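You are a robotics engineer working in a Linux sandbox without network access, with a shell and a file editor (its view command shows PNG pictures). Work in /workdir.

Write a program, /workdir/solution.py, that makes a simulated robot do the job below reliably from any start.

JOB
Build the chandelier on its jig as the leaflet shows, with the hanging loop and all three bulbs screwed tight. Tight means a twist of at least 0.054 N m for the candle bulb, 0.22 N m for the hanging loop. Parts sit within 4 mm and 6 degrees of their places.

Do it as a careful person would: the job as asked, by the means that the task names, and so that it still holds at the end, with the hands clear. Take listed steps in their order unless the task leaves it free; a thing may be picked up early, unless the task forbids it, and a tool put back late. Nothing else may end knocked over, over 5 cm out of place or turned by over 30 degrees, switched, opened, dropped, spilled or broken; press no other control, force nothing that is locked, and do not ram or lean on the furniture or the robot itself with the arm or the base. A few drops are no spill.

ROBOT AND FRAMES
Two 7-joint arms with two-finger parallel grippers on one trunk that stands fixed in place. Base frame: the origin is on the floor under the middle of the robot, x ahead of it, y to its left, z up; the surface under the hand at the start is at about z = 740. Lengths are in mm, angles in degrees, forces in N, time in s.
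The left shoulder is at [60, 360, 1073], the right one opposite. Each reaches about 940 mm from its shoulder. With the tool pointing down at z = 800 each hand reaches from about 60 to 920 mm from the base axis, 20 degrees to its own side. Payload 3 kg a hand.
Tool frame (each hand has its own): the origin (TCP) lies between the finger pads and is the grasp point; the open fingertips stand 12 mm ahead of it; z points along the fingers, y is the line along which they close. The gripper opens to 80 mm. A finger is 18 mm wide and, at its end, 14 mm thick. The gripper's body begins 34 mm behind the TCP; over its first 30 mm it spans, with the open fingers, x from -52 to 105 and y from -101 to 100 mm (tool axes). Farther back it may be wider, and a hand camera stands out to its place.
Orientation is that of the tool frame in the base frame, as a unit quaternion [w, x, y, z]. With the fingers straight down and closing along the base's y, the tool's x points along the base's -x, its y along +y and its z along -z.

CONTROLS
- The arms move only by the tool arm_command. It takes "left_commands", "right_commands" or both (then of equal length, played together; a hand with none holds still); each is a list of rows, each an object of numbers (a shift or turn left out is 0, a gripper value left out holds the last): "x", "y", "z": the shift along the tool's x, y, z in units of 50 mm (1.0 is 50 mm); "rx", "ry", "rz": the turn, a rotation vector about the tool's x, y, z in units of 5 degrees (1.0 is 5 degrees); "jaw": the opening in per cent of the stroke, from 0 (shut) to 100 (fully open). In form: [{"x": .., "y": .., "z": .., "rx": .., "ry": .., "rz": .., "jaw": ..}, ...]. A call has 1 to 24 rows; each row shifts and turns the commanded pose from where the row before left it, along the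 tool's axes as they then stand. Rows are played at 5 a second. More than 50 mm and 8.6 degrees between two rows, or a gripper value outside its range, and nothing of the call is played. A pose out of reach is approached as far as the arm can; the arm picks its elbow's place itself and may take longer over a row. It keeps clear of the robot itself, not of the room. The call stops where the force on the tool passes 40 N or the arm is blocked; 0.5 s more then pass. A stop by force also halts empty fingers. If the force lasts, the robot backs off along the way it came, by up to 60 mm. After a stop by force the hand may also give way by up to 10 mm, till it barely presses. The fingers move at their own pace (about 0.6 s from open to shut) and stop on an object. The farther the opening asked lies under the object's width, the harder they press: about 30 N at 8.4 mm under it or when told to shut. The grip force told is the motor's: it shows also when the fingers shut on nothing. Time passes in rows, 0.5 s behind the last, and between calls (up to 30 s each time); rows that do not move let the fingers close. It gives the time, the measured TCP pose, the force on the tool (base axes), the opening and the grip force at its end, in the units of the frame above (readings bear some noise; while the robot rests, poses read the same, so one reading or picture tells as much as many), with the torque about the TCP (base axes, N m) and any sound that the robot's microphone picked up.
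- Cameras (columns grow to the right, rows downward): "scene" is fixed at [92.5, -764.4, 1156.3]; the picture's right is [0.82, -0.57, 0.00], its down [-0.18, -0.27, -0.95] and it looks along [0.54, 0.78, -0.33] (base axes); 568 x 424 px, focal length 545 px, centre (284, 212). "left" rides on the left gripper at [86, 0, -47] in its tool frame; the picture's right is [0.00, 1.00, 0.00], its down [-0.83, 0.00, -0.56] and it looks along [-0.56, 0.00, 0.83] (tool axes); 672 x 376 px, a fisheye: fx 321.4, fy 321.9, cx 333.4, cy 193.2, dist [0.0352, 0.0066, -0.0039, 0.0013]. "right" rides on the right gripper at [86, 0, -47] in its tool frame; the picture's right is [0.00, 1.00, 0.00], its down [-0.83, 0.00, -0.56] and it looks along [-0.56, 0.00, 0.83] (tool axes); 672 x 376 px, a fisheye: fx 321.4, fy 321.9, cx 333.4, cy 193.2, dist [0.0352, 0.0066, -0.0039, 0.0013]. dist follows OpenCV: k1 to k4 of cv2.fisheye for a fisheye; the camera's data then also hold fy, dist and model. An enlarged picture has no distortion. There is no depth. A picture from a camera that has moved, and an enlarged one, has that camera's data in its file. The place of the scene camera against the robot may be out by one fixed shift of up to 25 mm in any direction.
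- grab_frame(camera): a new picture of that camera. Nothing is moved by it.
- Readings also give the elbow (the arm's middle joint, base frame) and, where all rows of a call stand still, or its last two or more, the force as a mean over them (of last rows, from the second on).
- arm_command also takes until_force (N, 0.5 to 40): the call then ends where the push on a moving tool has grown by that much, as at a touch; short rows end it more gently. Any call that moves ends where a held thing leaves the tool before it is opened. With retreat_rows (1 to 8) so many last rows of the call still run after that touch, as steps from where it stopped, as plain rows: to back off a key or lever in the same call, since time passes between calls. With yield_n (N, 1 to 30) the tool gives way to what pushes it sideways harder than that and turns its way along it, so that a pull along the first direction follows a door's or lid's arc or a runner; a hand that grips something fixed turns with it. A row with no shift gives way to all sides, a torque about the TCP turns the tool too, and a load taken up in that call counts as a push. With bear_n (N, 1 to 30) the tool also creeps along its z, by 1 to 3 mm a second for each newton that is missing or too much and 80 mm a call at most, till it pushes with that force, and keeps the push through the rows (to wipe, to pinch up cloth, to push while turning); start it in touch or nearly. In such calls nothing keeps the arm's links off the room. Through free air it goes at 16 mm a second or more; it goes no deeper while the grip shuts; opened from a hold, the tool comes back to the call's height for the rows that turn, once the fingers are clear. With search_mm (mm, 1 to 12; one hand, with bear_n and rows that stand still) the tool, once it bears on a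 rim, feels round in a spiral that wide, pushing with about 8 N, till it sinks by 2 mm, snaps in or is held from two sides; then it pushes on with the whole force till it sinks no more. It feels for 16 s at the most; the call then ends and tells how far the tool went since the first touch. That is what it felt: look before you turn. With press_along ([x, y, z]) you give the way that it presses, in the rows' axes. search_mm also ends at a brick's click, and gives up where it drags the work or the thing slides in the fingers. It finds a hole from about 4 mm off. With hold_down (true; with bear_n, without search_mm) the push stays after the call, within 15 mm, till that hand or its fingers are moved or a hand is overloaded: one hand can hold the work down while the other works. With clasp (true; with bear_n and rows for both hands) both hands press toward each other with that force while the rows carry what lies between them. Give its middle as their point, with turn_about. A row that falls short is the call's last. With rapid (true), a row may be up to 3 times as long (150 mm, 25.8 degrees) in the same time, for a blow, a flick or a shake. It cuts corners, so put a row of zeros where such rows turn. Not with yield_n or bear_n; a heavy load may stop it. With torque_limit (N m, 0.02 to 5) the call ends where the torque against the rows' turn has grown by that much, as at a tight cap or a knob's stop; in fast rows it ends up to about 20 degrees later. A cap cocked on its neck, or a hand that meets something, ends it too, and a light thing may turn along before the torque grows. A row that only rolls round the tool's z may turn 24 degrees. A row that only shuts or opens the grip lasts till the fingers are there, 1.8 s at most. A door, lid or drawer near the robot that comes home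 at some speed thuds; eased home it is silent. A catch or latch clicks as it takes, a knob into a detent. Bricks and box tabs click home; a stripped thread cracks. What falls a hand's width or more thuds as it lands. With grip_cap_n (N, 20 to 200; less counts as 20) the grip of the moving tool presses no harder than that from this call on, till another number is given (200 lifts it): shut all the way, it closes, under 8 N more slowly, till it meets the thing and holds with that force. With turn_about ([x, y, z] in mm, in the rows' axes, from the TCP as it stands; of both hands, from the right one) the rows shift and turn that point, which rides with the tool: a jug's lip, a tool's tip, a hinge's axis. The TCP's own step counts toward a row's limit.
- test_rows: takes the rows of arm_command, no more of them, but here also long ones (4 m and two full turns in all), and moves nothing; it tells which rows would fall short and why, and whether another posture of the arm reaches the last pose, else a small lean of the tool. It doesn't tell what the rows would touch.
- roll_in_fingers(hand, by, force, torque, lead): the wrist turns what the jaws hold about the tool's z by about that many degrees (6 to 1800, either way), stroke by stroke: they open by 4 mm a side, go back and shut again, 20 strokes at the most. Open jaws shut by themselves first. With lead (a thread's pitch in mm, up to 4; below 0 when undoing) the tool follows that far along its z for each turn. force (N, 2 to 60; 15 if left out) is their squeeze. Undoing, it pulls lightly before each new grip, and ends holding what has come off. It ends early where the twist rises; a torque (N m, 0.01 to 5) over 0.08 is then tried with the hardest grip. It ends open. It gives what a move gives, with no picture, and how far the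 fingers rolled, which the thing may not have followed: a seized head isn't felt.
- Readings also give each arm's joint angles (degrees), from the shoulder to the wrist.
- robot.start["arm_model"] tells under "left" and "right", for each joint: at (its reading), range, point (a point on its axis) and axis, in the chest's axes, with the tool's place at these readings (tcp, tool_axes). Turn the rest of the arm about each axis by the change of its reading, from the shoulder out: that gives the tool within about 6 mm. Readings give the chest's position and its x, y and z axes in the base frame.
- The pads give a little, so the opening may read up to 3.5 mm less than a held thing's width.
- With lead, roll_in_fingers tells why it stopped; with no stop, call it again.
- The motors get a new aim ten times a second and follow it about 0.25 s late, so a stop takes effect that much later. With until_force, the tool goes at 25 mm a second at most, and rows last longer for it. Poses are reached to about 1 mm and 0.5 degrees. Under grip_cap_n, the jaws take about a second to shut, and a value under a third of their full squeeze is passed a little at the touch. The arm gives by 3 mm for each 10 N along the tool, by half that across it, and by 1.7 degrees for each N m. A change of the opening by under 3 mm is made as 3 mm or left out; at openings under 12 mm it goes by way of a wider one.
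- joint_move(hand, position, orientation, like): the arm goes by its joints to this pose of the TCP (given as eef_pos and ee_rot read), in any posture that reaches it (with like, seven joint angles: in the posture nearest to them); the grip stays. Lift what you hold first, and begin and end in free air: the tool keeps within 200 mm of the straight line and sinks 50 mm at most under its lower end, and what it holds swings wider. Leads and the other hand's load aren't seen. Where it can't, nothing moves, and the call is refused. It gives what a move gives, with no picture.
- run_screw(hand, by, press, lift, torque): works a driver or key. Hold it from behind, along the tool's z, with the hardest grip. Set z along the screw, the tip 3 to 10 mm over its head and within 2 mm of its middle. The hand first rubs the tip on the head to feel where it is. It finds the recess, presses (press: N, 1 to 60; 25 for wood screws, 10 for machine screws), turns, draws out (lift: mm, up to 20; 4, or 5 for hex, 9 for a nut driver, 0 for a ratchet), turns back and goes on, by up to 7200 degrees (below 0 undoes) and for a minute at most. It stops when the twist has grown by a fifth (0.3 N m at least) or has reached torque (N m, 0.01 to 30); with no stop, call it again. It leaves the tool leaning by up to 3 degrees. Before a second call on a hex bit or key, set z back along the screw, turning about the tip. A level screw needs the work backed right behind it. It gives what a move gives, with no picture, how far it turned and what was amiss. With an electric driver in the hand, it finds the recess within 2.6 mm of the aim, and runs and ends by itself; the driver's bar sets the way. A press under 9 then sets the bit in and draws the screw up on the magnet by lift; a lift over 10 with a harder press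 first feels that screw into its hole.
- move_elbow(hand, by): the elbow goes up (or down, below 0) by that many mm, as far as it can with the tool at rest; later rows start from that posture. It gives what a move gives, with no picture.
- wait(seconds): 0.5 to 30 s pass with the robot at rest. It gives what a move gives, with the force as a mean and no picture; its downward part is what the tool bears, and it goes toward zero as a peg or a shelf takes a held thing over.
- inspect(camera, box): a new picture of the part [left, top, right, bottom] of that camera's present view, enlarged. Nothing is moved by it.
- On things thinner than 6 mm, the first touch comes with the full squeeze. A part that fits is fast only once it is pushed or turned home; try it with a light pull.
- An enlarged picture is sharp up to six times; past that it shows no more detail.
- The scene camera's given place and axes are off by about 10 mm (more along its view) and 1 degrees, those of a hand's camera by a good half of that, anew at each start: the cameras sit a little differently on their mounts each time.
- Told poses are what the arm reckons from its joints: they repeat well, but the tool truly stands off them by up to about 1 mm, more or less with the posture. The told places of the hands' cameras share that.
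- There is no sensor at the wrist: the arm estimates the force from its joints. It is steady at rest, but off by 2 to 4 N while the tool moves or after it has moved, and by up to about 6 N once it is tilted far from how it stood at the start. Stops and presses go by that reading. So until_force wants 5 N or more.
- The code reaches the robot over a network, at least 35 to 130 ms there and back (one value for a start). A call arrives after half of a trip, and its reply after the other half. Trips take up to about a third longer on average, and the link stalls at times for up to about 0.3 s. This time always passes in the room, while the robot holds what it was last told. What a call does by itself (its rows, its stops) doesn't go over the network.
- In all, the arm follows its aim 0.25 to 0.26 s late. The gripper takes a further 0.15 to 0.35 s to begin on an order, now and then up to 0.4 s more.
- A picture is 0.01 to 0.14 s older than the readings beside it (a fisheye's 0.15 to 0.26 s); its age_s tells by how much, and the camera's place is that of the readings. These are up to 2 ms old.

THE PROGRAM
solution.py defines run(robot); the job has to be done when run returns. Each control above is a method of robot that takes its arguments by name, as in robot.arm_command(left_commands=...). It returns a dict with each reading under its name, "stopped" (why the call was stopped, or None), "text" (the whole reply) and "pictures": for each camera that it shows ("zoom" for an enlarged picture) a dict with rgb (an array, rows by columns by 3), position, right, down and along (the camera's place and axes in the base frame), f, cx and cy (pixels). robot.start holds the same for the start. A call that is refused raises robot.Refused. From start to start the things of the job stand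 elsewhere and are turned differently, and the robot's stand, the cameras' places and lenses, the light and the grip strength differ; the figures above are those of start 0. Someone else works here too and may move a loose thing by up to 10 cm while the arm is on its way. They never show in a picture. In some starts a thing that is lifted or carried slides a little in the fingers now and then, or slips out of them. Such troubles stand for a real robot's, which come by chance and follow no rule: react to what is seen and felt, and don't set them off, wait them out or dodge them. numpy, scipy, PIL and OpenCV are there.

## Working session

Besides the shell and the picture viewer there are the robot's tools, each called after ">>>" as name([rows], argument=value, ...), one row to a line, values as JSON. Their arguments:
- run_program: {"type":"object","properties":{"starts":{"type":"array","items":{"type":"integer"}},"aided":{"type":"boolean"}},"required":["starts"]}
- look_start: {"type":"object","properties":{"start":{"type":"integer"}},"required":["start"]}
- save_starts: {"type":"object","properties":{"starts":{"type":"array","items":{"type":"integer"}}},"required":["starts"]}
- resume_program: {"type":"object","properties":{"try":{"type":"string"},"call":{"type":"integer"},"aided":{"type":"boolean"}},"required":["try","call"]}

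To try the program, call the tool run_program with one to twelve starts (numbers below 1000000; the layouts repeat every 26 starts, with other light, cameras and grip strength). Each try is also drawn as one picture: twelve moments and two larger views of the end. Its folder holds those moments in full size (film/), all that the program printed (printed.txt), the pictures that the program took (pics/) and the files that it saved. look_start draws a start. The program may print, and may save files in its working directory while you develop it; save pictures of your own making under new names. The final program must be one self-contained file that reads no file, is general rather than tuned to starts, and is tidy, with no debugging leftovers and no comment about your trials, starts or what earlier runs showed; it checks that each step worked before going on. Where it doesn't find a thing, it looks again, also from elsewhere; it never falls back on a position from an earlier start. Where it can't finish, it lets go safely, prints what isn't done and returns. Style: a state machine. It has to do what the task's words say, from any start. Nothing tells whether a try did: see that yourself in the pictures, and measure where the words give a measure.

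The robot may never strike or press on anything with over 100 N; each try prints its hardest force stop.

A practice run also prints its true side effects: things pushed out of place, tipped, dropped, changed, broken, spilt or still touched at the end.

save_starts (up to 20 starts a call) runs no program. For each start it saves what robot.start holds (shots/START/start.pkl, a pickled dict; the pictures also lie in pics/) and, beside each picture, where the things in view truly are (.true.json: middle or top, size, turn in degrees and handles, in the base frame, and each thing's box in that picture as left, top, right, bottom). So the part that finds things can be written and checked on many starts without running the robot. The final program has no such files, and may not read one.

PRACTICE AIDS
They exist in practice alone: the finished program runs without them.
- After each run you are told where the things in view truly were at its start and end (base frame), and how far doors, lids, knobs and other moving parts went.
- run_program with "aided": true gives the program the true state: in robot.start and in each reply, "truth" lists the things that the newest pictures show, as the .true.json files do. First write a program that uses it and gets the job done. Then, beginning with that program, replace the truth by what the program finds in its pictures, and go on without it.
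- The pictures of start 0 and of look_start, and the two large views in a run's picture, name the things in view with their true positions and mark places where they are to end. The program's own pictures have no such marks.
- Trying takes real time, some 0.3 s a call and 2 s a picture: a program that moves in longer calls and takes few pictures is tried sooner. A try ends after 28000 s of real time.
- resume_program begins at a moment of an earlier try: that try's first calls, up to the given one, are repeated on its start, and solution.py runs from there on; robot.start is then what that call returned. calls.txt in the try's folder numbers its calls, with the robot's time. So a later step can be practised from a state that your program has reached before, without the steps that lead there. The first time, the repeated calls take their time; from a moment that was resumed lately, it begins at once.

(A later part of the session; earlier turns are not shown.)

```bash
cd /workdir && sed -n 2370,2831p solution.py
```

```text
    tool, way = holding_at(arm, seat.goal), seat.goal.axis

    def left():
        return (arm.pose.p - tool.p) @ way

    if seat.kind == "hub":
        ease_in(arm, seat, tool)
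    else:
        home_in(arm, tool, way, [seat.depth + gap for gap in (14, 8, 3)])
    lowest, before = choice.drop or -3, np.inf
    for _ in range(7):
        arm.feel(arm.aim.shifted(-way * (left() - lowest)), shift=2.5, until_force=5)
        blocked, before = abs(left() - before) < 1.5, left()
        if blocked and seat.kind != "hub" and (left() > seat.depth - 5 or seat.kind == "arm"):
            arm.play([{}] * 2, bear_n=5, search_mm=3, press_along=list(-way @ arm.pose.R))
            arm.aim, before = arm.pose, np.inf
        if not arm.holds():
            raise StepFailed(f"the {seat.kind} has slipped out")
        if left() < choice.drop + 2.5:
            break
    if left() > max(choice.drop + 2.5, seat.depth - 25):
        raise StepFailed(f"the {seat.kind} does not go on")
    arm.load.pose = seat.upright(Pose(seat.goal.p, (arm.pose * arm.grip).R))


def check_seated(shop, arm, seat, part):
    """Makes sure that the part is down on its seat; a part that is stuck higher up is found."""
    part.pose = seat.upright(Pose(seat.goal(-UP * seat.thread), part.pose.R))
    spread, points = [3, 3, 2, 1, 1, 2 if part.kind in TURNED_PARTS else 0], part.surface(8)
    for heights in np.arange(0, seat.thread + 4, 3), np.arange(0, seat.depth + seat.thread + 6, 5):
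        view = arm.zoom(np.concatenate([points, points + UP * heights[-1]]), 12)
        match = Match(part, [view], shop.around(part))
        match.attempt([part.pose.shifted(UP * height) for height in heights], spread, 6)
        if match.score > SEEN and seat.bears(match.pose):
            part.pose = match.pose
            return
    if match.score < SEEN + 0.1:
        raise PartLost(part)
    part.pose = match.pose
    raise StepFailed(f"the {part.kind} is not down on its seat")


# ---------------------------------------------------------------------------------------------
# Screwing
# ---------------------------------------------------------------------------------------------

# A thread: its pitch, the twist (N m) to read for it to be surely tight and the one to aim at,
# degrees for each row and for a fair stroke, where to grip the part and how wide to open round it.
Thread = namedtuple("Thread", "pitch tight aim swing fair hold opening")
THREADS = {"bulb": Thread(2.5, 0.19, 0.28, 8, 60, Hold(42, 32), 48),
           "loop": Thread(1.4, 0.3, 0.42, 6, 200, Hold(44, 6), 46)}
MOST_STROKES, PAD_WIDTH = 70, 18.0


class Crank:
    """Turns a part on its thread, stroke by stroke, within the sweep that the hand has room for.

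    The hand starts at the sweep's beginning, with the part in its fingers or between them.
    The twist's reading has an offset, which shows whenever the fingers open after a stroke.
    """

    def __init__(self, shop, arm, seat):
        self.arm, self.seat, self.part, self.thread = arm, seat, seat.part, THREADS[seat.kind]
        self.rotation, self.angle, self.turned = arm.aim.R, 0.0, 0.0
        self.offsets, self.firm, self.gained = [], [], [0.0]
        self.pinch = arm.width
        tools = [arm.aim.turned(rot_z(azimuth), self.part.pose.p) for azimuth in AZIMUTHS]
        costs = Scene(shop, shop.standing(), seat).around.crowding(arm, tools, hand_surface(50))
        steps = max(2, free_turns(np.r_[0, 0, 0, costs[3:]])[0])
        while steps > 2 and not arm.reaches(tools[1:steps + 1]):
            steps -= 1
        self.sweep = 10.0 * steps

    def turn(self, angle, **options):
        """Turns the gripped part clockwise, following the thread; returns why it was stopped."""
        arm, start, lead = self.arm, self.arm.aim, self.thread.pitch / 360
        steps = np.linspace(0, angle, math.ceil(angle / self.thread.swing - 0.01) + 1)[1:]
        poses = [start.turned(rot_z(-step), self.part.pose.p).shifted(-UP * lead * step)
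                 for step in steps]
        before = bearing(arm.pose.R[:, 0])
        stopped = arm.feel(*poses, swing=8.5, **options)
        short = (angle - before + bearing(arm.pose.R[:, 0]) + 60) % 360 - 60
        self.angle, self.turned = self.angle + angle - short, self.turned + angle - short
        sunk = min(lead * self.turned, self.seat.thread)
        self.part.pose = Pose((*self.part.pose.p[:2], self.seat.goal.p[2] - sunk),
                              rot_z(short - angle) @ self.part.pose.R)
        trouble = stopped or ("out of reach" if short > 5 else None)
        if trouble and "torque" not in trouble:
            raise StepFailed(f"the {self.part.kind} could not be turned: {trouble}")
        return stopped

    def twist(self):
        """The twist on the part; it reads true only after a clockwise turn."""
        return self.arm.read("moment")[2] - np.median(self.offsets or [0])

    def lag(self):
        """How far the loop has stayed behind the fingers, by prying them apart."""
        return bearing((PAD_WIDTH, max(0.0, self.arm.width - self.pinch)))

    def nip_up(self):
        """Turns on in small steps while the twist rises; tells whether it has risen."""
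        twists = [self.twist()]
        while sum(twists[-2:]) < 2 * self.thread.aim and len(twists) < 14:
            if self.angle > self.sweep + 6 or self.lag() > 12:
                break
            if len(twists) > 6 and max(twists[-3:]) < 0.15 and self.lag() < 2.5:
                return False
            self.turn(2)
            twists.append(self.twist())
        return True

    def stroke(self):
        """Turns to the end of the sweep, or until the part has come to bear."""
        step = 4
        while self.sweep - self.angle > 3:
            stopped = self.turn(min(self.sweep - self.angle, step), torque_limit=0.25)
            if (stopped or self.twist() > 0.2) and self.nip_up():
                break
            step = 24 * self.thread.swing

    def release(self):
        """Opens the fingers; the twist falls by as much as the part has borne."""
        arm, before, lag = self.arm, self.arm.read("moment")[2], self.lag()
        arm.jaw(self.thread.opening)
        arm.load = arm.grip = None
        self.offsets.append(arm.read("moment")[2])
        self.firm.append(before - self.offsets[-1] > self.thread.tight or lag > 10)
        self.part.pose, self.turned = self.part.pose * Pose(R=rot_z(lag)), self.turned - lag
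        self.gained.append(self.turned)

    def is_tight(self):
        """Whether the part has borne the twist twice running, and has hardly turned any more."""
        borne = sum(self.firm[-2:]) == 2
        return borne and self.gained[-1] - self.gained[-2] < min(45, self.sweep - 3)

    def is_hopeless(self):
        turns = self.seat.thread / self.thread.pitch
        return self.turned > 360 * (turns + 2) or len(self.firm) > MOST_STROKES

    def grip(self):
        if not self.arm.shut_on(self.thread.hold.width):
            raise StepFailed(f"the fingers did not get the {self.part.kind}")
        self.pinch = self.arm.width

    def turn_back(self):
        """Takes the open hand back: for a bulb all the way, for the loop to its flat sides."""
        arm, start = self.arm, 0.0
        if self.part.kind == "loop":
            start = (bearing(self.rotation[:, 1]) - bearing(self.part.pose.R[:, 0])) % 180
        if start > self.sweep - 10:
            raise StepFailed(f"there is no room to turn the {self.part.kind}")
        centre = self.part.pose(UP * self.thread.hold.height)
        angles = np.linspace(self.angle, start, math.ceil(abs(self.angle - start) / 8) + 2)
        arm.move(*(Pose(centre, rot_z(-angle) @ self.rotation) for angle in angles), swing=8.5)
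        home_in(arm, arm.aim, UP, [0])
        self.angle = start


def hover_over(shop, seat):
    """Brings an open hand over a part that stands on its thread; returns that arm."""
    scene = Scene(shop, shop.standing(), seat)
    choice, arm = min(((scene.seating(arm, top_grip(seat.kind, 0, tilt)), arm)
                       for arm, tilt in product(shop.arms, (0, 10))), key=lambda pair: pair[0].cost)
    if not np.isfinite(choice.cost):
        raise StepFailed(f"no hand can get at the {seat.kind}")
    arm.trying = choice.tool
    shop.set_opening(arm, THREADS[seat.kind].opening)
    shop.travel(arm, choice.tool.shifted(UP * 55))
    return arm


def sight_on_thread(shop, arm, seat):
    part, spread = seat.part, [2, 2, 4, 1, 1, 10 if seat.kind == "loop" else 0]
    match = Match(part, [arm.zoom(part.surface(8), 14)], shop.around(part))
    if match.attempt([part.pose, *spun(part.kind, part.pose)], spread, 8, enough=0.7).score < SEEN:
        raise PartLost(part)
    part.pose = seat.upright(match.pose)


def reach_round(arm, seat):
    tool = Pose(seat.part.pose(UP * THREADS[seat.kind].hold.height), arm.aim.R)
    if arm.feel(tool, shift=5, until_force=10):
        raise StepFailed(f"the fingers met something on the way to the {seat.kind}")


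def screw_tight(shop, seat):
    """Screws the part down on its seat until it is tight; returns the arm that did it.

    If the hand that has brought the part is cramped, it only starts it, and None is returned.
    """
    thread, arm = THREADS[seat.kind], shop.holder()
    if arm is None:
        arm = hover_over(shop, seat)
        sight_on_thread(shop, arm, seat)
        reach_round(arm, seat)
    try:
        crank = Crank(shop, arm, seat)
        if arm.load:
            arm.feel(arm.aim.shifted(-UP))
            crank.turn(min(crank.sweep, 120), torque_limit=0.6)
            crank.release()
            if crank.sweep < thread.fair:
                return None
        while not crank.is_tight():
            if crank.is_hopeless():
                raise StepFailed(f"the {seat.kind} does not come tight")
            crank.turn_back()
            crank.grip()
            crank.stroke()
            crank.release()
        return arm
    finally:
        let_go(shop, arm, seat.part, thread.opening)


def sight_upright(shop, arm, part, place):
    """Where a seated part is seen that should stand at this place; that place if it is not."""
    guess = Pose((*place[:2], part.pose.p[2]))
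    view = arm.zoom(guess(part.shape.surface(8)), 14)
    fit = fit_shape(part.shape, [view], guess, [2, 2, 0.6, 0.3, 0.3, 0], None, shop.around(part), 4)
    return vec(*(fit.pose if fit.score > SEEN else guess).p[:2], place[2])


def true_up(shop, seat):
    """Screwing swings a chandelier arm within its play; this takes it back by its bulb.

    Its cup is measured against the hub's cover, as both are seen from one stance of the hand.
    """
    arm, peg, bulb = hover_over(shop, seat), seat.base.pose((-ARM_SPAN, 0, 0)), seat.part
    cover = next(each.part for each in shop.seats if each.kind == "cover")
    cup = next(each.part for each in shop.seats if each.kind == "cup" and each.host is seat.host)
    home = seat.home + sight_upright(shop, arm, cover, shop.jig.pose.p) - shop.jig.pose.p
    for extra in (0.3, 0.5, 0.8, 1.2):
        bulb.pose = Pose(sight_upright(shop, arm, cup, bulb.pose.p), bulb.pose.R)
        error = wrap(bearing(home - peg) - bearing(bulb.pose.p - peg))
        if abs(error) < 0.6:
            break
        reach_round(arm, seat)
        try:
            arm.jaw(0)
            home_in(arm, arm.pose.turned(rot_z(error + np.sign(error) * extra), peg), UP, [0, 0])
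            bulb.pose = bulb.pose.turned(rot_z(error), peg)
        finally:
            let_go(shop, arm, bulb, THREADS[seat.kind].opening)
    arm.trying = None


# ---------------------------------------------------------------------------------------------
# The job
# ---------------------------------------------------------------------------------------------

class State(Enum):
    FIND_JIG = auto()
    CALIBRATE = auto()
    SURVEY = auto()
    PLAN = auto()
    FETCH = auto()
    HAND_OVER = auto()
    PUT_ASIDE = auto()
    INSERT = auto()
    SCREW = auto()
    TRUE_UP = auto()
    RECOVER = auto()
    PUT_BACK = auto()
    SEARCH = auto()
    FINISH = auto()
    GIVE_UP = auto()
    END = auto()


class Builder:
    """The state machine. Each state is the method of its name, which returns the next state."""
    SURVEYS = ((0, 180), (60, 150), (-60, 210))
    MOST_FAILURES, MOST_TRIES = 20, 3

    def __init__(self, robot):
        self.mishaps = (StepFailed, robot.Refused, ValueError, LookupError)
        self.shop = Workshop(robot)
        self.planner = Planner(self.shop)
        self.views = []
        self.seat = self.move = self.origin = self.failed = self.trouble = None
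        self.lost = self.lost_at = None
        self.failures = self.tries = self.surveys = 0

    def run(self):
        state = State.FIND_JIG
        while state is not State.END:
            try:
                state = getattr(self, state.name.lower())()
            except self.mishaps as failure:
                self.failed, self.trouble = state, failure
                self.failures += 1
                state = State.RECOVER if self.failures < self.MOST_FAILURES else State.GIVE_UP
            except CannotFinish as reason:
                self.trouble, state = reason, State.GIVE_UP

    def find_jig(self):
        find_jig(self.shop)
        return State.CALIBRATE

    def calibrate(self):
        for arm in self.shop.arms[::-1]:
            if not arm.calibrated:
                self.views += calibrate(self.shop, arm)
                self.views += overview(self.shop, arm, *self.SURVEYS[0])
        return State.SURVEY

    def survey(self):
        """Finds all parts that are not known; each further round looks from other places."""
        shop = self.shop
        if not self.views:
            for arm in shop.arms:
                self.views += overview(shop, arm, *self.SURVEYS[self.surveys])
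        missing = take_stock(shop, self.views, bool(shop.seats or self.surveys))
        if shop.seats:
            missing = take_fallen(shop, self.views, missing, self.lost_at, 450)
        self.views, self.surveys = [], self.surveys + 1
        if missing and self.surveys < len(self.SURVEYS):
            return State.SURVEY
        if missing := [kind for kind in missing if kind not in FIXTURES]:
            raise CannotFinish("not found: " + ", ".join(missing))
        if not shop.seats:
            shop.lay_out()
        self.surveys = 0
        return State.PLAN

    def plan(self):
        self.seat, self.tries = self.shop.next_seat(), 0
        if self.seat is None:
            return State.FINISH
        if self.seat.part:
            return State.SCREW
        self.move = self.planner.next_plan(self.seat)
        return State.FETCH

    def fetch(self):
        move = self.move
        move.arm.trying, self.origin = move.tool, move.part.pose
        fetch(self.shop, move)
        move.arm.trying = None
        return self.onward()

    def onward(self):
        if self.move.spot:
            return State.PUT_ASIDE
        return State.INSERT if self.shop.holder() is self.move.placer else State.HAND_OVER

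    def hand_over(self):
        hand_over(self.shop, self.move.arm, self.move.grip)
        return State.INSERT

    def put_aside(self):
        put_down(self.shop, self.move.arm, self.move.hold, [self.move.spot], 30)
        return State.PLAN

    def insert(self):
        arm, part, seat = self.move.placer, self.move.part, self.seat
        insert(self.shop, arm, seat)
        if seat.thread:
            seat.part = part
            return State.SCREW
        let_go(self.shop, arm, part, opening_for(TOP_HOLDS[part.kind]))
        self.confirm(arm, part)
        return State.PLAN

    def screw(self):
        arm = screw_tight(self.shop, self.seat)
        if arm is None:
            return State.SCREW
        self.confirm(arm, self.seat.part)
        return State.TRUE_UP if self.shop.next_seat().kind == "shade" else State.PLAN

    def true_up(self):
        for seat in self.shop.seats:
            if seat.kind == "bulb":
                true_up(self.shop, seat)
        return State.PLAN

    def confirm(self, arm, part):
        check_seated(self.shop, arm, self.seat, part)
        self.seat.part, self.seat.done = part, True
        arm.trying, self.failures = None, 0

    def take_note(self):
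        """After a failed step: notes what the hands still hold, and what not to try again."""
        self.shop.arms[0].settle()
        if isinstance(self.trouble, PartLost):
            self.lost = self.trouble.part
        for arm in self.shop.arms:
            arm.aim = arm.pose
            if arm.load and not arm.holds():
                self.lost, arm.load.pose = arm.load, arm.pose * arm.grip
                arm.load = arm.grip = None
            if arm.trying and not self.lost:
                arm.failures.append(arm.trying)
            arm.trying = None

    def recover(self):
        self.take_note()
        if self.lost:
            return State.SEARCH
        if self.shop.holder():
            self.tries += 1
            return self.onward() if self.tries < self.MOST_TRIES else State.PUT_BACK
        if self.failed in (State.FIND_JIG, State.CALIBRATE, State.SURVEY):
            return self.failed
        return State.PLAN

    def put_back(self):
        shop, arm = self.shop, self.shop.holder()
        part, hold, origin = arm.load, self.move.hold, self.origin
        if arm is not self.move.arm:
            hold, origin = TOP_HOLDS[part.kind], Pose(origin(part.shape.middle))
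        spots = [spot for _, spot in self.planner.spots(part, origin)]
        if part.kind == "arm" and origin is self.origin and is_upright(origin):
            spots = [origin]
        put_down(shop, arm, hold, spots, 180)
        return State.PLAN

    def search(self):
        """Looks for a lost part: on its seat, then round where it was last, then everywhere."""
        shop, part, seat = self.shop, self.lost, self.seat
        self.lost_at = place = vec(*part.pose(part.shape.middle)[:2], TABLE)
        if part in shop.things:
            shop.things.remove(part)
        shop.unseat(part)
        views = look_round(shop, place)
        self.lost = None
        at_seat = part.kind == seat.kind and flat_distance(part.pose.p, seat.goal.p) < 60
        if at_seat and (found := find_on_seat(shop, seat, views)):
            shop.things.append(found)
            if seat.thread or seat.bears(found.pose):
                seat.part, seat.done = found, not seat.thread
        check_neighbours(shop, views, place)
        missing = take_fallen(shop, views, take_stock(shop, views, True, place), place, 200)
        return State.SURVEY if missing else State.PLAN

    def finish(self):
        for arm in self.shop.arms:
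            self.shop.park(arm)
        print("The chandelier is built.")
        return State.END

    def give_up(self):
        for free_hand in (self.put_back, self.put_back, lambda: set_down_here(self.shop)):
            try:
                self.take_note()
                if self.shop.holder():
                    free_hand()
                for arm in self.shop.arms:
                    self.shop.park(arm)
                break
            except self.mishaps as failure:
                print(f"While stopping: {failure}.")
        undone = [seat.kind for seat in self.shop.seats if not seat.done] or ["everything"]
        print(f"Stopped: {self.trouble}. Not done: {', '.join(undone)}.")
        return State.END


def run(robot):
    Builder(robot).run()
```

>>> run_program(starts=[209,212,214,216,217,218,219,220,221,224], aided=false)

```text
start 209: the program ran to its end; ended at 2245 s after 1536 calls; force stops 0; side effects: none; picture: runs/047_start209/film.png
truly, at the start (base frame, mm): chandelier arm middle [567.0, 110.0, 803.0], turned -180.0 degrees; brass cup middle [369.0, 11.0, 747.0], turned 30.0 degrees; candle sleeve middle [332.0, 201.0, 765.0], turned 12.0 degrees; glass shade middle [688.0, -592.0, 795.0], turned -78.0 degrees; chandelier arm middle [567.0, 180.0, 803.0], turned -180.0 degrees; brass cup middle [610.0, 33.0, 747.0], turned -95.0 degrees; candle sleeve middle [402.0, 103.0, 765.0], turned 18.0 degrees; glass shade middle [655.0, -374.0, 795.0], turned 56.0 degrees; chandelier arm middle [567.0, 250.0, 803.0], turned -180.0 degrees; brass cup middle [425.0, 187.0, 747.0], turned -9.0 degrees; candle sleeve middle [604.0, 333.0, 765.0], turned 63.0 degrees; glass shade middle [418.0, -501.0, 795.0], turned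 67.0 degrees; hub cover middle [645.0, -218.0, 755.0], turned 4.0 degrees; stem column middle [425.0, -256.0, 777.0], turned -31.0 degrees; brass collar middle [562.0, -235.0, 752.0], turned 166.0 degrees; candle bulb middle [483.0, 9.0, 757.0], turned 46.0 degrees
truly, at the end (base frame, mm): chandelier arm middle [472.0, -167.0, 818.0], turned -120.0 degrees; brass cup middle [447.0, 8.0, 825.0], turned -130.0 degrees; candle sleeve middle [449.0, -208.0, 847.0], turned 66.0 degrees; glass shade middle [633.0, -99.0, 876.0], turned -8.0 degrees; chandelier arm middle [471.0, -33.0, 819.0], turned 120.0 degrees; brass cup middle [448.0, -207.0, 824.0], turned 148.0 degrees; candle sleeve middle [447.0, 8.0, 848.0], turned 109.0 degrees; glass shade middle [447.0, 9.0, 877.0], turned -114.0 degrees; chandelier arm middle [587.0, -99.0, 818.0], turned 0.0 degrees; brass cup middle [633.0, -99.0, 824.0], turned 26.0 degrees; candle sleeve middle [634.0, -99.0, 847.0], turned 163.0 degrees; glass shade middle [449.0, -209.0, 876.0], turned 107.0 degrees; hub cover middle [510.0, -100.0, 827.0], turned 125.0 degrees; stem column middle [510.0, -100.0, 879.0], turned -50.0 degrees; brass collar middle [510.0, -100.0, 929.0], turned 65.0 degrees; candle bulb middle [635.0, -99.0, 892.0], turned 87.0 degrees
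The chandelier is built.

start 212: the program ran to its end; ended at 2296 s after 1531 calls; force stops 0; side effects: none; picture: runs/047_start212/film.png
truly, at the start (base frame, mm): chandelier arm middle [667.0, 260.0, 803.0], turned -180.0 degrees; brass cup middle [728.0, 142.0, 747.0], turned 145.0 degrees; candle sleeve middle [724.0, 58.0, 765.0], turned 120.0 degrees; glass shade middle [811.0, -263.0, 795.0], turned -101.0 degrees; chandelier arm middle [667.0, 330.0, 803.0], turned -180.0 degrees; brass cup middle [657.0, 528.0, 747.0], turned 125.0 degrees; candle sleeve middle [559.0, 187.0, 765.0], turned -74.0 degrees; glass shade middle [732.0, -402.0, 795.0], turned 173.0 degrees; chandelier arm middle [667.0, 400.0, 803.0], turned -180.0 degrees; brass cup middle [507.0, 419.0, 747.0], turned -137.0 degrees; candle sleeve middle [607.0, 190.0, 765.0], turned -9.0 degrees; glass shade middle [444.0, -161.0, 795.0], turned 31.0 degrees; hub cover middle [531.0, -325.0, 755.0], turned -159.0 degrees; stem column middle [520.0, -153.0, 777.0], turned 177.0 degrees; brass collar middle [772.0, -151.0, 752.0], turned -82.0 degrees; candle bulb middle [409.0, 14.0, 757.0], turned -46.0 degrees
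truly, at the end (base frame, mm): chandelier arm middle [572.0, 118.0, 819.0], turned 119.0 degrees; brass cup middle [547.0, -57.0, 824.0], turned 3.0 degrees; candle sleeve middle [734.0, 50.0, 846.0], turned -131.0 degrees; glass shade middle [547.0, -58.0, 876.0], turned 89.0 degrees; chandelier arm middle [571.0, -16.0, 818.0], turned -121.0 degrees; brass cup middle [734.0, 50.0, 824.0], turned 138.0 degrees; candle sleeve middle [550.0, 159.0, 847.0], turned -126.0 degrees; glass shade middle [548.0, 157.0, 877.0], turned 3.0 degrees; chandelier arm middle [687.0, 50.0, 818.0], turned -1.0 degrees; brass cup middle [549.0, 158.0, 825.0], turned -130.0 degrees; candle sleeve middle [547.0, -57.0, 846.0], turned 153.0 degrees; glass shade middle [733.0, 50.0, 876.0], turned -139.0 degrees; hub cover middle [609.0, 50.0, 827.0], turned 48.0 degrees; stem column middle [610.0, 50.0, 879.0], turned 115.0 degrees; brass collar middle [610.0, 50.0, 929.0], turned -91.0 degrees; candle bulb middle [735.0, 50.0, 891.0], turned 94.0 degrees
The chandelier is built.

start 214: the program ran to its end; ended at 2236 s after 1452 calls; force stops 0; side effects: none; picture: runs/047_start214/film.png
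truly, at the start (base frame, mm): chandelier arm middle [667.0, 210.0, 803.0], turned -180.0 degrees; brass cup middle [759.0, 70.0, 747.0], turned -40.0 degrees; candle sleeve middle [508.0, 306.0, 765.0], turned -80.0 degrees; glass shade middle [700.0, -138.0, 795.0], turned 145.0 degrees; chandelier arm middle [667.0, 280.0, 803.0], turned -180.0 degrees; brass cup middle [461.0, -77.0, 747.0], turned -154.0 degrees; candle sleeve middle [480.0, 188.0, 765.0], turned -38.0 degrees; glass shade middle [496.0, -380.0, 795.0], turned 93.0 degrees; chandelier arm middle [667.0, 350.0, 803.0], turned -180.0 degrees; brass cup middle [787.0, 175.0, 747.0], turned 172.0 degrees; candle sleeve middle [441.0, 324.0, 765.0], turned 171.0 degrees; glass shade middle [774.0, -434.0, 795.0], turned 170.0 degrees; hub cover middle [537.0, -235.0, 755.0], turned 53.0 degrees; stem column middle [431.0, -243.0, 777.0], turned -174.0 degrees; brass collar middle [572.0, -378.0, 752.0], turned 40.0 degrees; candle bulb middle [471.0, 112.0, 757.0], turned 67.0 degrees
truly, at the end (base frame, mm): chandelier arm middle [572.0, -67.0, 819.0], turned -120.0 degrees; brass cup middle [548.0, 108.0, 823.0], turned -47.0 degrees; candle sleeve middle [550.0, -108.0, 847.0], turned -159.0 degrees; glass shade middle [549.0, 108.0, 875.0], turned 136.0 degrees; chandelier arm middle [572.0, 67.0, 818.0], turned 119.0 degrees; brass cup middle [736.0, 1.0, 823.0], turned -77.0 degrees; candle sleeve middle [735.0, 1.0, 846.0], turned 100.0 degrees; glass shade middle [738.0, 2.0, 875.0], turned -79.0 degrees; chandelier arm middle [688.0, 1.0, 818.0], turned 0.0 degrees; brass cup middle [550.0, -108.0, 825.0], turned 74.0 degrees; candle sleeve middle [549.0, 108.0, 846.0], turned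 152.0 degrees; glass shade middle [550.0, -109.0, 877.0], turned 44.0 degrees; hub cover middle [611.0, 0.0, 827.0], turned -146.0 degrees; stem column middle [610.0, 0.0, 879.0], turned -52.0 degrees; brass collar middle [610.0, 0.0, 929.0], turned 0.0 degrees; candle bulb middle [548.0, 109.0, 891.0], turned -145.0 degrees
The chandelier is built.

start 216: the program ran to its end; ended at 2117 s after 1353 calls; force stops 0; side effects: none; picture: runs/047_start216/film.png
truly, at the start (base frame, mm): chandelier arm middle [667.0, 310.0, 803.0], turned -180.0 degrees; brass cup middle [758.0, 69.0, 747.0], turned 0.0 degrees; candle sleeve middle [731.0, 155.0, 765.0], turned -79.0 degrees; glass shade middle [545.0, -144.0, 795.0], turned 13.0 degrees; chandelier arm middle [667.0, 380.0, 803.0], turned -180.0 degrees; brass cup middle [513.0, 239.0, 747.0], turned 11.0 degrees; candle sleeve middle [695.0, 243.0, 765.0], turned 11.0 degrees; glass shade middle [760.0, -304.0, 795.0], turned -137.0 degrees; chandelier arm middle [667.0, 450.0, 803.0], turned -180.0 degrees; brass cup middle [596.0, 546.0, 747.0], turned 22.0 degrees; candle sleeve middle [483.0, 580.0, 765.0], turned -99.0 degrees; glass shade middle [497.0, -242.0, 795.0], turned -53.0 degrees; hub cover middle [630.0, -380.0, 755.0], turned -4.0 degrees; stem column middle [486.0, 27.0, 777.0], turned -128.0 degrees; brass collar middle [697.0, -164.0, 752.0], turned 64.0 degrees; candle bulb middle [744.0, -10.0, 757.0], turned -176.0 degrees
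truly, at the end (base frame, mm): chandelier arm middle [570.0, 166.0, 818.0], turned 121.0 degrees; brass cup middle [547.0, -6.0, 825.0], turned 131.0 degrees; candle sleeve middle [547.0, -7.0, 847.0], turned -128.0 degrees; glass shade middle [734.0, 98.0, 876.0], turned -117.0 degrees; chandelier arm middle [571.0, 34.0, 819.0], turned -121.0 degrees; brass cup middle [545.0, 207.0, 824.0], turned -5.0 degrees; candle sleeve middle [545.0, 207.0, 846.0], turned -34.0 degrees; glass shade middle [544.0, 208.0, 876.0], turned -116.0 degrees; chandelier arm middle [687.0, 100.0, 818.0], turned 0.0 degrees; brass cup middle [734.0, 100.0, 824.0], turned 63.0 degrees; candle sleeve middle [734.0, 100.0, 846.0], turned 112.0 degrees; glass shade middle [546.0, -6.0, 877.0], turned -83.0 degrees; hub cover middle [610.0, 100.0, 827.0], turned -133.0 degrees; stem column middle [610.0, 101.0, 879.0], turned -47.0 degrees; brass collar middle [610.0, 101.0, 929.0], turned -169.0 degrees; candle bulb middle [547.0, -7.0, 892.0], turned -24.0 degrees
The chandelier is built.

start 217: the program ran to its end; ended at 2246 s after 1379 calls; force stops 0; side effects: none; picture: runs/047_start217/film.png
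truly, at the start (base frame, mm): chandelier arm middle [667.0, 310.0, 803.0], turned -180.0 degrees; brass cup middle [514.0, 136.0, 747.0], turned 32.0 degrees; candle sleeve middle [704.0, -22.0, 765.0], turned -160.0 degrees; glass shade middle [475.0, 6.0, 795.0], turned 160.0 degrees; chandelier arm middle [667.0, 380.0, 803.0], turned -180.0 degrees; brass cup middle [479.0, 279.0, 747.0], turned 39.0 degrees; candle sleeve middle [568.0, 258.0, 765.0], turned -105.0 degrees; glass shade middle [471.0, -327.0, 795.0], turned -39.0 degrees; chandelier arm middle [667.0, 450.0, 803.0], turned -180.0 degrees; brass cup middle [464.0, 422.0, 747.0], turned 48.0 degrees; candle sleeve middle [439.0, 110.0, 765.0], turned -132.0 degrees; glass shade middle [748.0, -289.0, 795.0], turned -10.0 degrees; hub cover middle [461.0, -115.0, 755.0], turned -82.0 degrees; stem column middle [542.0, -178.0, 777.0], turned 55.0 degrees; brass collar middle [552.0, -291.0, 752.0], turned -17.0 degrees; candle bulb middle [574.0, -33.0, 757.0], turned -125.0 degrees
truly, at the end (base frame, mm): chandelier arm middle [572.0, 168.0, 818.0], turned 119.0 degrees; brass cup middle [549.0, 209.0, 824.0], turned 23.0 degrees; candle sleeve middle [549.0, 209.0, 846.0], turned -179.0 degrees; glass shade middle [733.0, 99.0, 877.0], turned -120.0 degrees; chandelier arm middle [571.0, 33.0, 818.0], turned -120.0 degrees; brass cup middle [547.0, -6.0, 823.0], turned -119.0 degrees; candle sleeve middle [547.0, -7.0, 846.0], turned 138.0 degrees; glass shade middle [547.0, -8.0, 875.0], turned -8.0 degrees; chandelier arm middle [687.0, 100.0, 819.0], turned 0.0 degrees; brass cup middle [733.0, 100.0, 825.0], turned 104.0 degrees; candle sleeve middle [734.0, 99.0, 847.0], turned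 9.0 degrees; glass shade middle [548.0, 208.0, 876.0], turned -19.0 degrees; hub cover middle [610.0, 100.0, 827.0], turned -13.0 degrees; stem column middle [609.0, 101.0, 879.0], turned 34.0 degrees; brass collar middle [609.0, 101.0, 929.0], turned 151.0 degrees; candle bulb middle [734.0, 100.0, 892.0], turned 96.0 degrees
The chandelier is built.

start 218: the program ran to its end; ended at 2500 s after 1615 calls; force stops 0; side effects: none; picture: runs/047_start218/film.png
truly, at the start (base frame, mm): chandelier arm middle [767.0, 310.0, 803.0], turned -180.0 degrees; brass cup middle [555.0, 45.0, 747.0], turned -118.0 degrees; candle sleeve middle [507.0, 252.0, 765.0], turned 84.0 degrees; glass shade middle [811.0, -108.0, 795.0], turned -159.0 degrees; chandelier arm middle [767.0, 380.0, 803.0], turned -180.0 degrees; brass cup middle [599.0, 373.0, 747.0], turned -106.0 degrees; candle sleeve middle [542.0, 201.0, 765.0], turned 26.0 degrees; glass shade middle [899.0, 82.0, 795.0], turned 12.0 degrees; chandelier arm middle [767.0, 450.0, 803.0], turned -180.0 degrees; brass cup middle [649.0, 248.0, 747.0], turned 137.0 degrees; candle sleeve middle [737.0, 231.0, 765.0], turned -6.0 degrees; glass shade middle [650.0, -230.0, 795.0], turned -47.0 degrees; hub cover middle [570.0, -80.0, 755.0], turned 63.0 degrees; stem column middle [812.0, -4.0, 777.0], turned -134.0 degrees; brass collar middle [545.0, -208.0, 752.0], turned -126.0 degrees; candle bulb middle [906.0, 162.0, 757.0], turned 115.0 degrees
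truly, at the end (base frame, mm): chandelier arm middle [787.0, 100.0, 819.0], turned -1.0 degrees; brass cup middle [648.0, -7.0, 824.0], turned -92.0 degrees; candle sleeve middle [648.0, -8.0, 846.0], turned -155.0 degrees; glass shade middle [648.0, 210.0, 876.0], turned -139.0 degrees; chandelier arm middle [671.0, 167.0, 818.0], turned 120.0 degrees; brass cup middle [648.0, 209.0, 824.0], turned -165.0 degrees; candle sleeve middle [648.0, 208.0, 846.0], turned -173.0 degrees; glass shade middle [833.0, 99.0, 877.0], turned -7.0 degrees; chandelier arm middle [671.0, 33.0, 818.0], turned -120.0 degrees; brass cup middle [833.0, 99.0, 825.0], turned -142.0 degrees; candle sleeve middle [833.0, 99.0, 847.0], turned 114.0 degrees; glass shade middle [647.0, -8.0, 876.0], turned 89.0 degrees; hub cover middle [710.0, 101.0, 827.0], turned -73.0 degrees; stem column middle [709.0, 101.0, 879.0], turned -116.0 degrees; brass collar middle [709.0, 101.0, 929.0], turned -48.0 degrees; candle bulb middle [647.0, -8.0, 892.0], turned 116.0 degrees
The chandelier is built.

start 219: the program ran to its end; ended at 2062 s after 1363 calls; force stops 0; side effects: none; picture: runs/047_start219/film.png
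truly, at the start (base frame, mm): chandelier arm middle [567.0, 110.0, 803.0], turned -180.0 degrees; brass cup middle [664.0, -37.0, 747.0], turned 20.0 degrees; candle sleeve middle [510.0, 28.0, 765.0], turned 47.0 degrees; glass shade middle [741.0, -523.0, 795.0], turned -136.0 degrees; chandelier arm middle [567.0, 180.0, 803.0], turned -180.0 degrees; brass cup middle [376.0, 108.0, 747.0], turned 34.0 degrees; candle sleeve middle [494.0, -217.0, 765.0], turned -19.0 degrees; glass shade middle [388.0, -470.0, 795.0], turned -43.0 degrees; chandelier arm middle [567.0, 250.0, 803.0], turned -180.0 degrees; brass cup middle [402.0, 332.0, 747.0], turned 89.0 degrees; candle sleeve middle [710.0, 41.0, 765.0], turned -109.0 degrees; glass shade middle [599.0, -257.0, 795.0], turned -36.0 degrees; hub cover middle [363.0, -131.0, 755.0], turned -138.0 degrees; stem column middle [411.0, -336.0, 777.0], turned 166.0 degrees; brass collar middle [748.0, -381.0, 752.0], turned 111.0 degrees; candle bulb middle [625.0, -504.0, 756.0], turned -97.0 degrees
truly, at the end (base frame, mm): chandelier arm middle [472.0, -167.0, 819.0], turned -120.0 degrees; brass cup middle [634.0, -99.0, 824.0], turned -28.0 degrees; candle sleeve middle [448.0, 7.0, 847.0], turned 59.0 degrees; glass shade middle [633.0, -99.0, 876.0], turned -36.0 degrees; chandelier arm middle [472.0, -33.0, 818.0], turned 120.0 degrees; brass cup middle [449.0, -207.0, 825.0], turned -14.0 degrees; candle sleeve middle [634.0, -99.0, 847.0], turned 125.0 degrees; glass shade middle [448.0, 7.0, 876.0], turned 38.0 degrees; chandelier arm middle [588.0, -99.0, 818.0], turned 1.0 degrees; brass cup middle [448.0, 7.0, 824.0], turned 51.0 degrees; candle sleeve middle [448.0, -207.0, 848.0], turned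 73.0 degrees; glass shade middle [448.0, -206.0, 877.0], turned -146.0 degrees; hub cover middle [510.0, -100.0, 827.0], turned -158.0 degrees; stem column middle [511.0, -100.0, 879.0], turned -61.0 degrees; brass collar middle [511.0, -100.0, 929.0], turned -6.0 degrees; candle bulb middle [448.0, -207.0, 893.0], turned -134.0 degrees
The chandelier is built.

start 220: the program ran to its end; ended at 2233 s after 1412 calls; force stops 0; side effects: none; picture: runs/047_start220/film.png
truly, at the start (base frame, mm): chandelier arm middle [567.0, 160.0, 803.0], turned -180.0 degrees; brass cup middle [521.0, 79.0, 747.0], turned 89.0 degrees; candle sleeve middle [649.0, 6.0, 765.0], turned -167.0 degrees; glass shade middle [682.0, -332.0, 795.0], turned -127.0 degrees; chandelier arm middle [567.0, 230.0, 803.0], turned -180.0 degrees; brass cup middle [434.0, 217.0, 747.0], turned -142.0 degrees; candle sleeve middle [598.0, 96.0, 765.0], turned 118.0 degrees; glass shade middle [633.0, -127.0, 795.0], turned -147.0 degrees; chandelier arm middle [567.0, 300.0, 803.0], turned -180.0 degrees; brass cup middle [385.0, 416.0, 747.0], turned 64.0 degrees; candle sleeve middle [668.0, 97.0, 765.0], turned 11.0 degrees; glass shade middle [396.0, -369.0, 795.0], turned 97.0 degrees; hub cover middle [379.0, -198.0, 755.0], turned -55.0 degrees; stem column middle [737.0, -472.0, 777.0], turned -94.0 degrees; brass collar middle [771.0, -131.0, 752.0], turned 28.0 degrees; candle bulb middle [358.0, 19.0, 756.0], turned 145.0 degrees
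truly, at the end (base frame, mm): chandelier arm middle [471.0, 17.0, 818.0], turned 120.0 degrees; brass cup middle [447.0, -158.0, 824.0], turned 62.0 degrees; candle sleeve middle [633.0, -51.0, 847.0], turned -177.0 degrees; glass shade middle [449.0, 58.0, 876.0], turned -36.0 degrees; chandelier arm middle [471.0, -117.0, 818.0], turned -121.0 degrees; brass cup middle [633.0, -51.0, 825.0], turned -141.0 degrees; candle sleeve middle [446.0, -158.0, 846.0], turned -112.0 degrees; glass shade middle [446.0, -160.0, 876.0], turned -157.0 degrees; chandelier arm middle [587.0, -51.0, 819.0], turned -1.0 degrees; brass cup middle [448.0, 58.0, 824.0], turned 16.0 degrees; candle sleeve middle [448.0, 58.0, 846.0], turned 22.0 degrees; glass shade middle [632.0, -51.0, 877.0], turned 67.0 degrees; hub cover middle [509.0, -50.0, 827.0], turned -46.0 degrees; stem column middle [510.0, -50.0, 879.0], turned 136.0 degrees; brass collar middle [509.0, -50.0, 929.0], turned -144.0 degrees; candle bulb middle [448.0, 58.0, 891.0], turned 54.0 degrees
The chandelier is built.

start 221: the program ran to its end; ended at 2344 s after 1487 calls; force stops 0; side effects: none; picture: runs/047_start221/film.png
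truly, at the start (base frame, mm): chandelier arm middle [567.0, 210.0, 803.0], turned -180.0 degrees; brass cup middle [600.0, 93.0, 747.0], turned -42.0 degrees; candle sleeve middle [471.0, 308.0, 765.0], turned -77.0 degrees; glass shade middle [711.0, -62.0, 795.0], turned 168.0 degrees; chandelier arm middle [567.0, 280.0, 803.0], turned -180.0 degrees; brass cup middle [335.0, -39.0, 747.0], turned -94.0 degrees; candle sleeve middle [415.0, 260.0, 765.0], turned -139.0 degrees; glass shade middle [805.0, -348.0, 795.0], turned 55.0 degrees; chandelier arm middle [567.0, 350.0, 803.0], turned -180.0 degrees; brass cup middle [443.0, 446.0, 747.0], turned -134.0 degrees; candle sleeve middle [428.0, 370.0, 765.0], turned -6.0 degrees; glass shade middle [561.0, -451.0, 795.0], turned -18.0 degrees; hub cover middle [403.0, -249.0, 755.0], turned -159.0 degrees; stem column middle [404.0, -429.0, 777.0], turned -7.0 degrees; brass collar middle [425.0, -359.0, 752.0], turned 46.0 degrees; candle bulb middle [425.0, 43.0, 757.0], turned -137.0 degrees
truly, at the end (base frame, mm): chandelier arm middle [471.0, 67.0, 818.0], turned 120.0 degrees; brass cup middle [447.0, -107.0, 824.0], turned 147.0 degrees; candle sleeve middle [447.0, 108.0, 847.0], turned -96.0 degrees; glass shade middle [633.0, 1.0, 877.0], turned 178.0 degrees; chandelier arm middle [471.0, -66.0, 818.0], turned -121.0 degrees; brass cup middle [633.0, 1.0, 825.0], turned -102.0 degrees; candle sleeve middle [633.0, 1.0, 848.0], turned 138.0 degrees; glass shade middle [447.0, 109.0, 876.0], turned 45.0 degrees; chandelier arm middle [587.0, 1.0, 819.0], turned 0.0 degrees; brass cup middle [447.0, 108.0, 824.0], turned 166.0 degrees; candle sleeve middle [447.0, -107.0, 847.0], turned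 -76.0 degrees; glass shade middle [448.0, -107.0, 876.0], turned 12.0 degrees; hub cover middle [510.0, 1.0, 827.0], turned -19.0 degrees; stem column middle [510.0, 0.0, 879.0], turned -2.0 degrees; brass collar middle [509.0, 0.0, 929.0], turned -54.0 degrees; candle bulb middle [448.0, 109.0, 892.0], turned 26.0 degrees
The chandelier is built.

start 224: the program ran to its end; ended at 2573 s after 1642 calls; force stops 0; side effects: none; picture: runs/047_start224/film.png
truly, at the start (base frame, mm): chandelier arm middle [717.0, 160.0, 803.0], turned -180.0 degrees; brass cup middle [521.0, -81.0, 747.0], turned 34.0 degrees; candle sleeve middle [575.0, 8.0, 765.0], turned -94.0 degrees; glass shade middle [897.0, -49.0, 795.0], turned -61.0 degrees; chandelier arm middle [717.0, 230.0, 803.0], turned -180.0 degrees; brass cup middle [796.0, -24.0, 747.0], turned -19.0 degrees; candle sleeve middle [487.0, -191.0, 765.0], turned 76.0 degrees; glass shade middle [797.0, -113.0, 795.0], turned -26.0 degrees; chandelier arm middle [717.0, 300.0, 803.0], turned -180.0 degrees; brass cup middle [578.0, 320.0, 747.0], turned 19.0 degrees; candle sleeve middle [609.0, 115.0, 765.0], turned 155.0 degrees; glass shade middle [622.0, -510.0, 795.0], turned 135.0 degrees; hub cover middle [521.0, -304.0, 755.0], turned 128.0 degrees; stem column middle [594.0, -393.0, 777.0], turned -15.0 degrees; brass collar middle [809.0, -543.0, 752.0], turned -73.0 degrees; candle bulb middle [861.0, -384.0, 757.0], turned 163.0 degrees
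truly, at the end (base frame, mm): chandelier arm middle [737.0, -50.0, 818.0], turned 0.0 degrees; brass cup middle [783.0, -50.0, 824.0], turned -154.0 degrees; candle sleeve middle [598.0, 57.0, 848.0], turned 77.0 degrees; glass shade middle [597.0, 57.0, 877.0], turned -71.0 degrees; chandelier arm middle [621.0, -117.0, 818.0], turned -120.0 degrees; brass cup middle [598.0, -158.0, 824.0], turned -19.0 degrees; candle sleeve middle [784.0, -49.0, 847.0], turned -133.0 degrees; glass shade middle [597.0, -159.0, 876.0], turned -75.0 degrees; chandelier arm middle [621.0, 17.0, 819.0], turned 120.0 degrees; brass cup middle [598.0, 57.0, 825.0], turned -20.0 degrees; candle sleeve middle [597.0, -158.0, 847.0], turned -97.0 degrees; glass shade middle [783.0, -51.0, 876.0], turned -16.0 degrees; hub cover middle [660.0, -50.0, 827.0], turned 137.0 degrees; stem column middle [660.0, -50.0, 879.0], turned -177.0 degrees; brass collar middle [660.0, -50.0, 929.0], turned 135.0 degrees; candle bulb middle [785.0, -50.0, 892.0], turned -123.0 degrees
The chandelier is built.
```

```bash
cd /workdir; cp solution.py tmp/solution_047.py; cp -r src tmp/src_bak_047; ls runs/047_start214; ls runs/047_start214/film; cat runs/047_start214/printed.txt | cut -c1-600; cat tmp/t32.py; cat tmp/tw.py
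```

```text
calls.txt
film
film.png
pics
printed.txt
solution.py
00_0s.png
01_46s.png
02_100s.png
03_205s.png
04_340s.png
05_520s.png
06_718s.png
07_899s.png
08_1107s.png
09_1517s.png
10_1872s.png
11_2236s.png
The chandelier is built.
from show import *
import glob
np.set_printoptions(suppress=True,precision=1,linewidth=200)
rows=[]
for d in sorted(glob.glob('/workdir/runs/046*')):
    run=d.split('/')[-1]
    st=[(l.split()[1],int(l.split()[3])) for l in open(d+'/dev.txt') if l.startswith('## ') and 'END' not in l]
    i=[k for k,(s,c) in enumerate(st) if s=='true_up'][0]; a,b=st[i][1],st[i+1][1]
    F=pickle.load(open(d+'/fits.pkl','rb')); cov=None
    for name,ns,g,(p,R),score in F:
        if not (ns and a<ns[0]<=b): continue
        z=pickle.load(open(d+'/v%04d.pkl'%ns[0],'rb')); t=z['truth']; t=t['things'] if isinstance(t,dict) else t
        near=lambda k:[np.array(x['centre']) for x in t if k in x['name'] and np.hypot(*(np.array(x['centre'])-p)[:2])<20]
        v=loadv(run,ns[0]); look=unit((p-v.pose.p)*(1,1,0)); lat=np.cross(UP,look)
        if name=='cover':
            T=near('cover')+near('column')
            if not T: cov=None; continue
            T=np.mean(T,0); cov=p-T
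            print(run[-3:],ns[0],z['hand'][0],'cover err along %.1f lat %.1f'%(cov@look,cov@lat),'score %.2f'%score)
        else:
            T=near('sleeve')+near('cup')+near('bulb')
            if not T or cov is None: continue
            zc=near('cup')[0][2] if near('cup') else np.nan
            T=np.mean(T,0); c=p+R[:,2]*40; e=c-T; tang=np.cross(UP,unit((p-pickle.load(open(d+'/stock.pkl','rb'))[0][1])*(1,1,0)))
            print('        ',ns[0],'bulb err along %.1f lat %.1f | tang abs %.1f rel %.1f | look.tang %.2f z %.1f cupz %.0f tilt %.0f elev %.0f'%(e@look,e@lat,e@tang,(e-cov)@tang,look@tang,p[2],zc,angle_between(v.tool.axis,-UP),angle_between(c-v.pose.p,-UP)))
import sys,re
for run in sys.argv[1:]:
    d='/workdir/runs/%s/'%run.replace('_','_start')
    st=[(l.split()[1],int(l.split()[3]),l.split()[6] if len(l.split())>6 else '') for l in open(d+'dev.txt') if l.startswith('## ') and 'END' not in l and 'INJECT' not in l]
    C={}
    for l in open(d+'calls_dev.txt'):
        m=re.match(r'(\d+) [\d.]+ (\w+) .* M \[(.*?)\] w ([\d.]+) ([\d.]+)',l)
        if m: C[int(m[1])]=(float(m[3].split(',')[2]),float(m[4]),float(m[5]))
    for (s,a,k),(s2,b,_) in zip(st,st[1:]):
        if s=='screw':
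            ns=[n for n in sorted(C) if a<=n<=b]
            dr=[round(C[p][0]-C[n][0],2) for p,n in zip(ns,ns[1:]) if C[p][2]>8 and C[n][2]<3]
            print(run,k,len(dr),'strokes; drops',dr[-5:],'->',s2)
```

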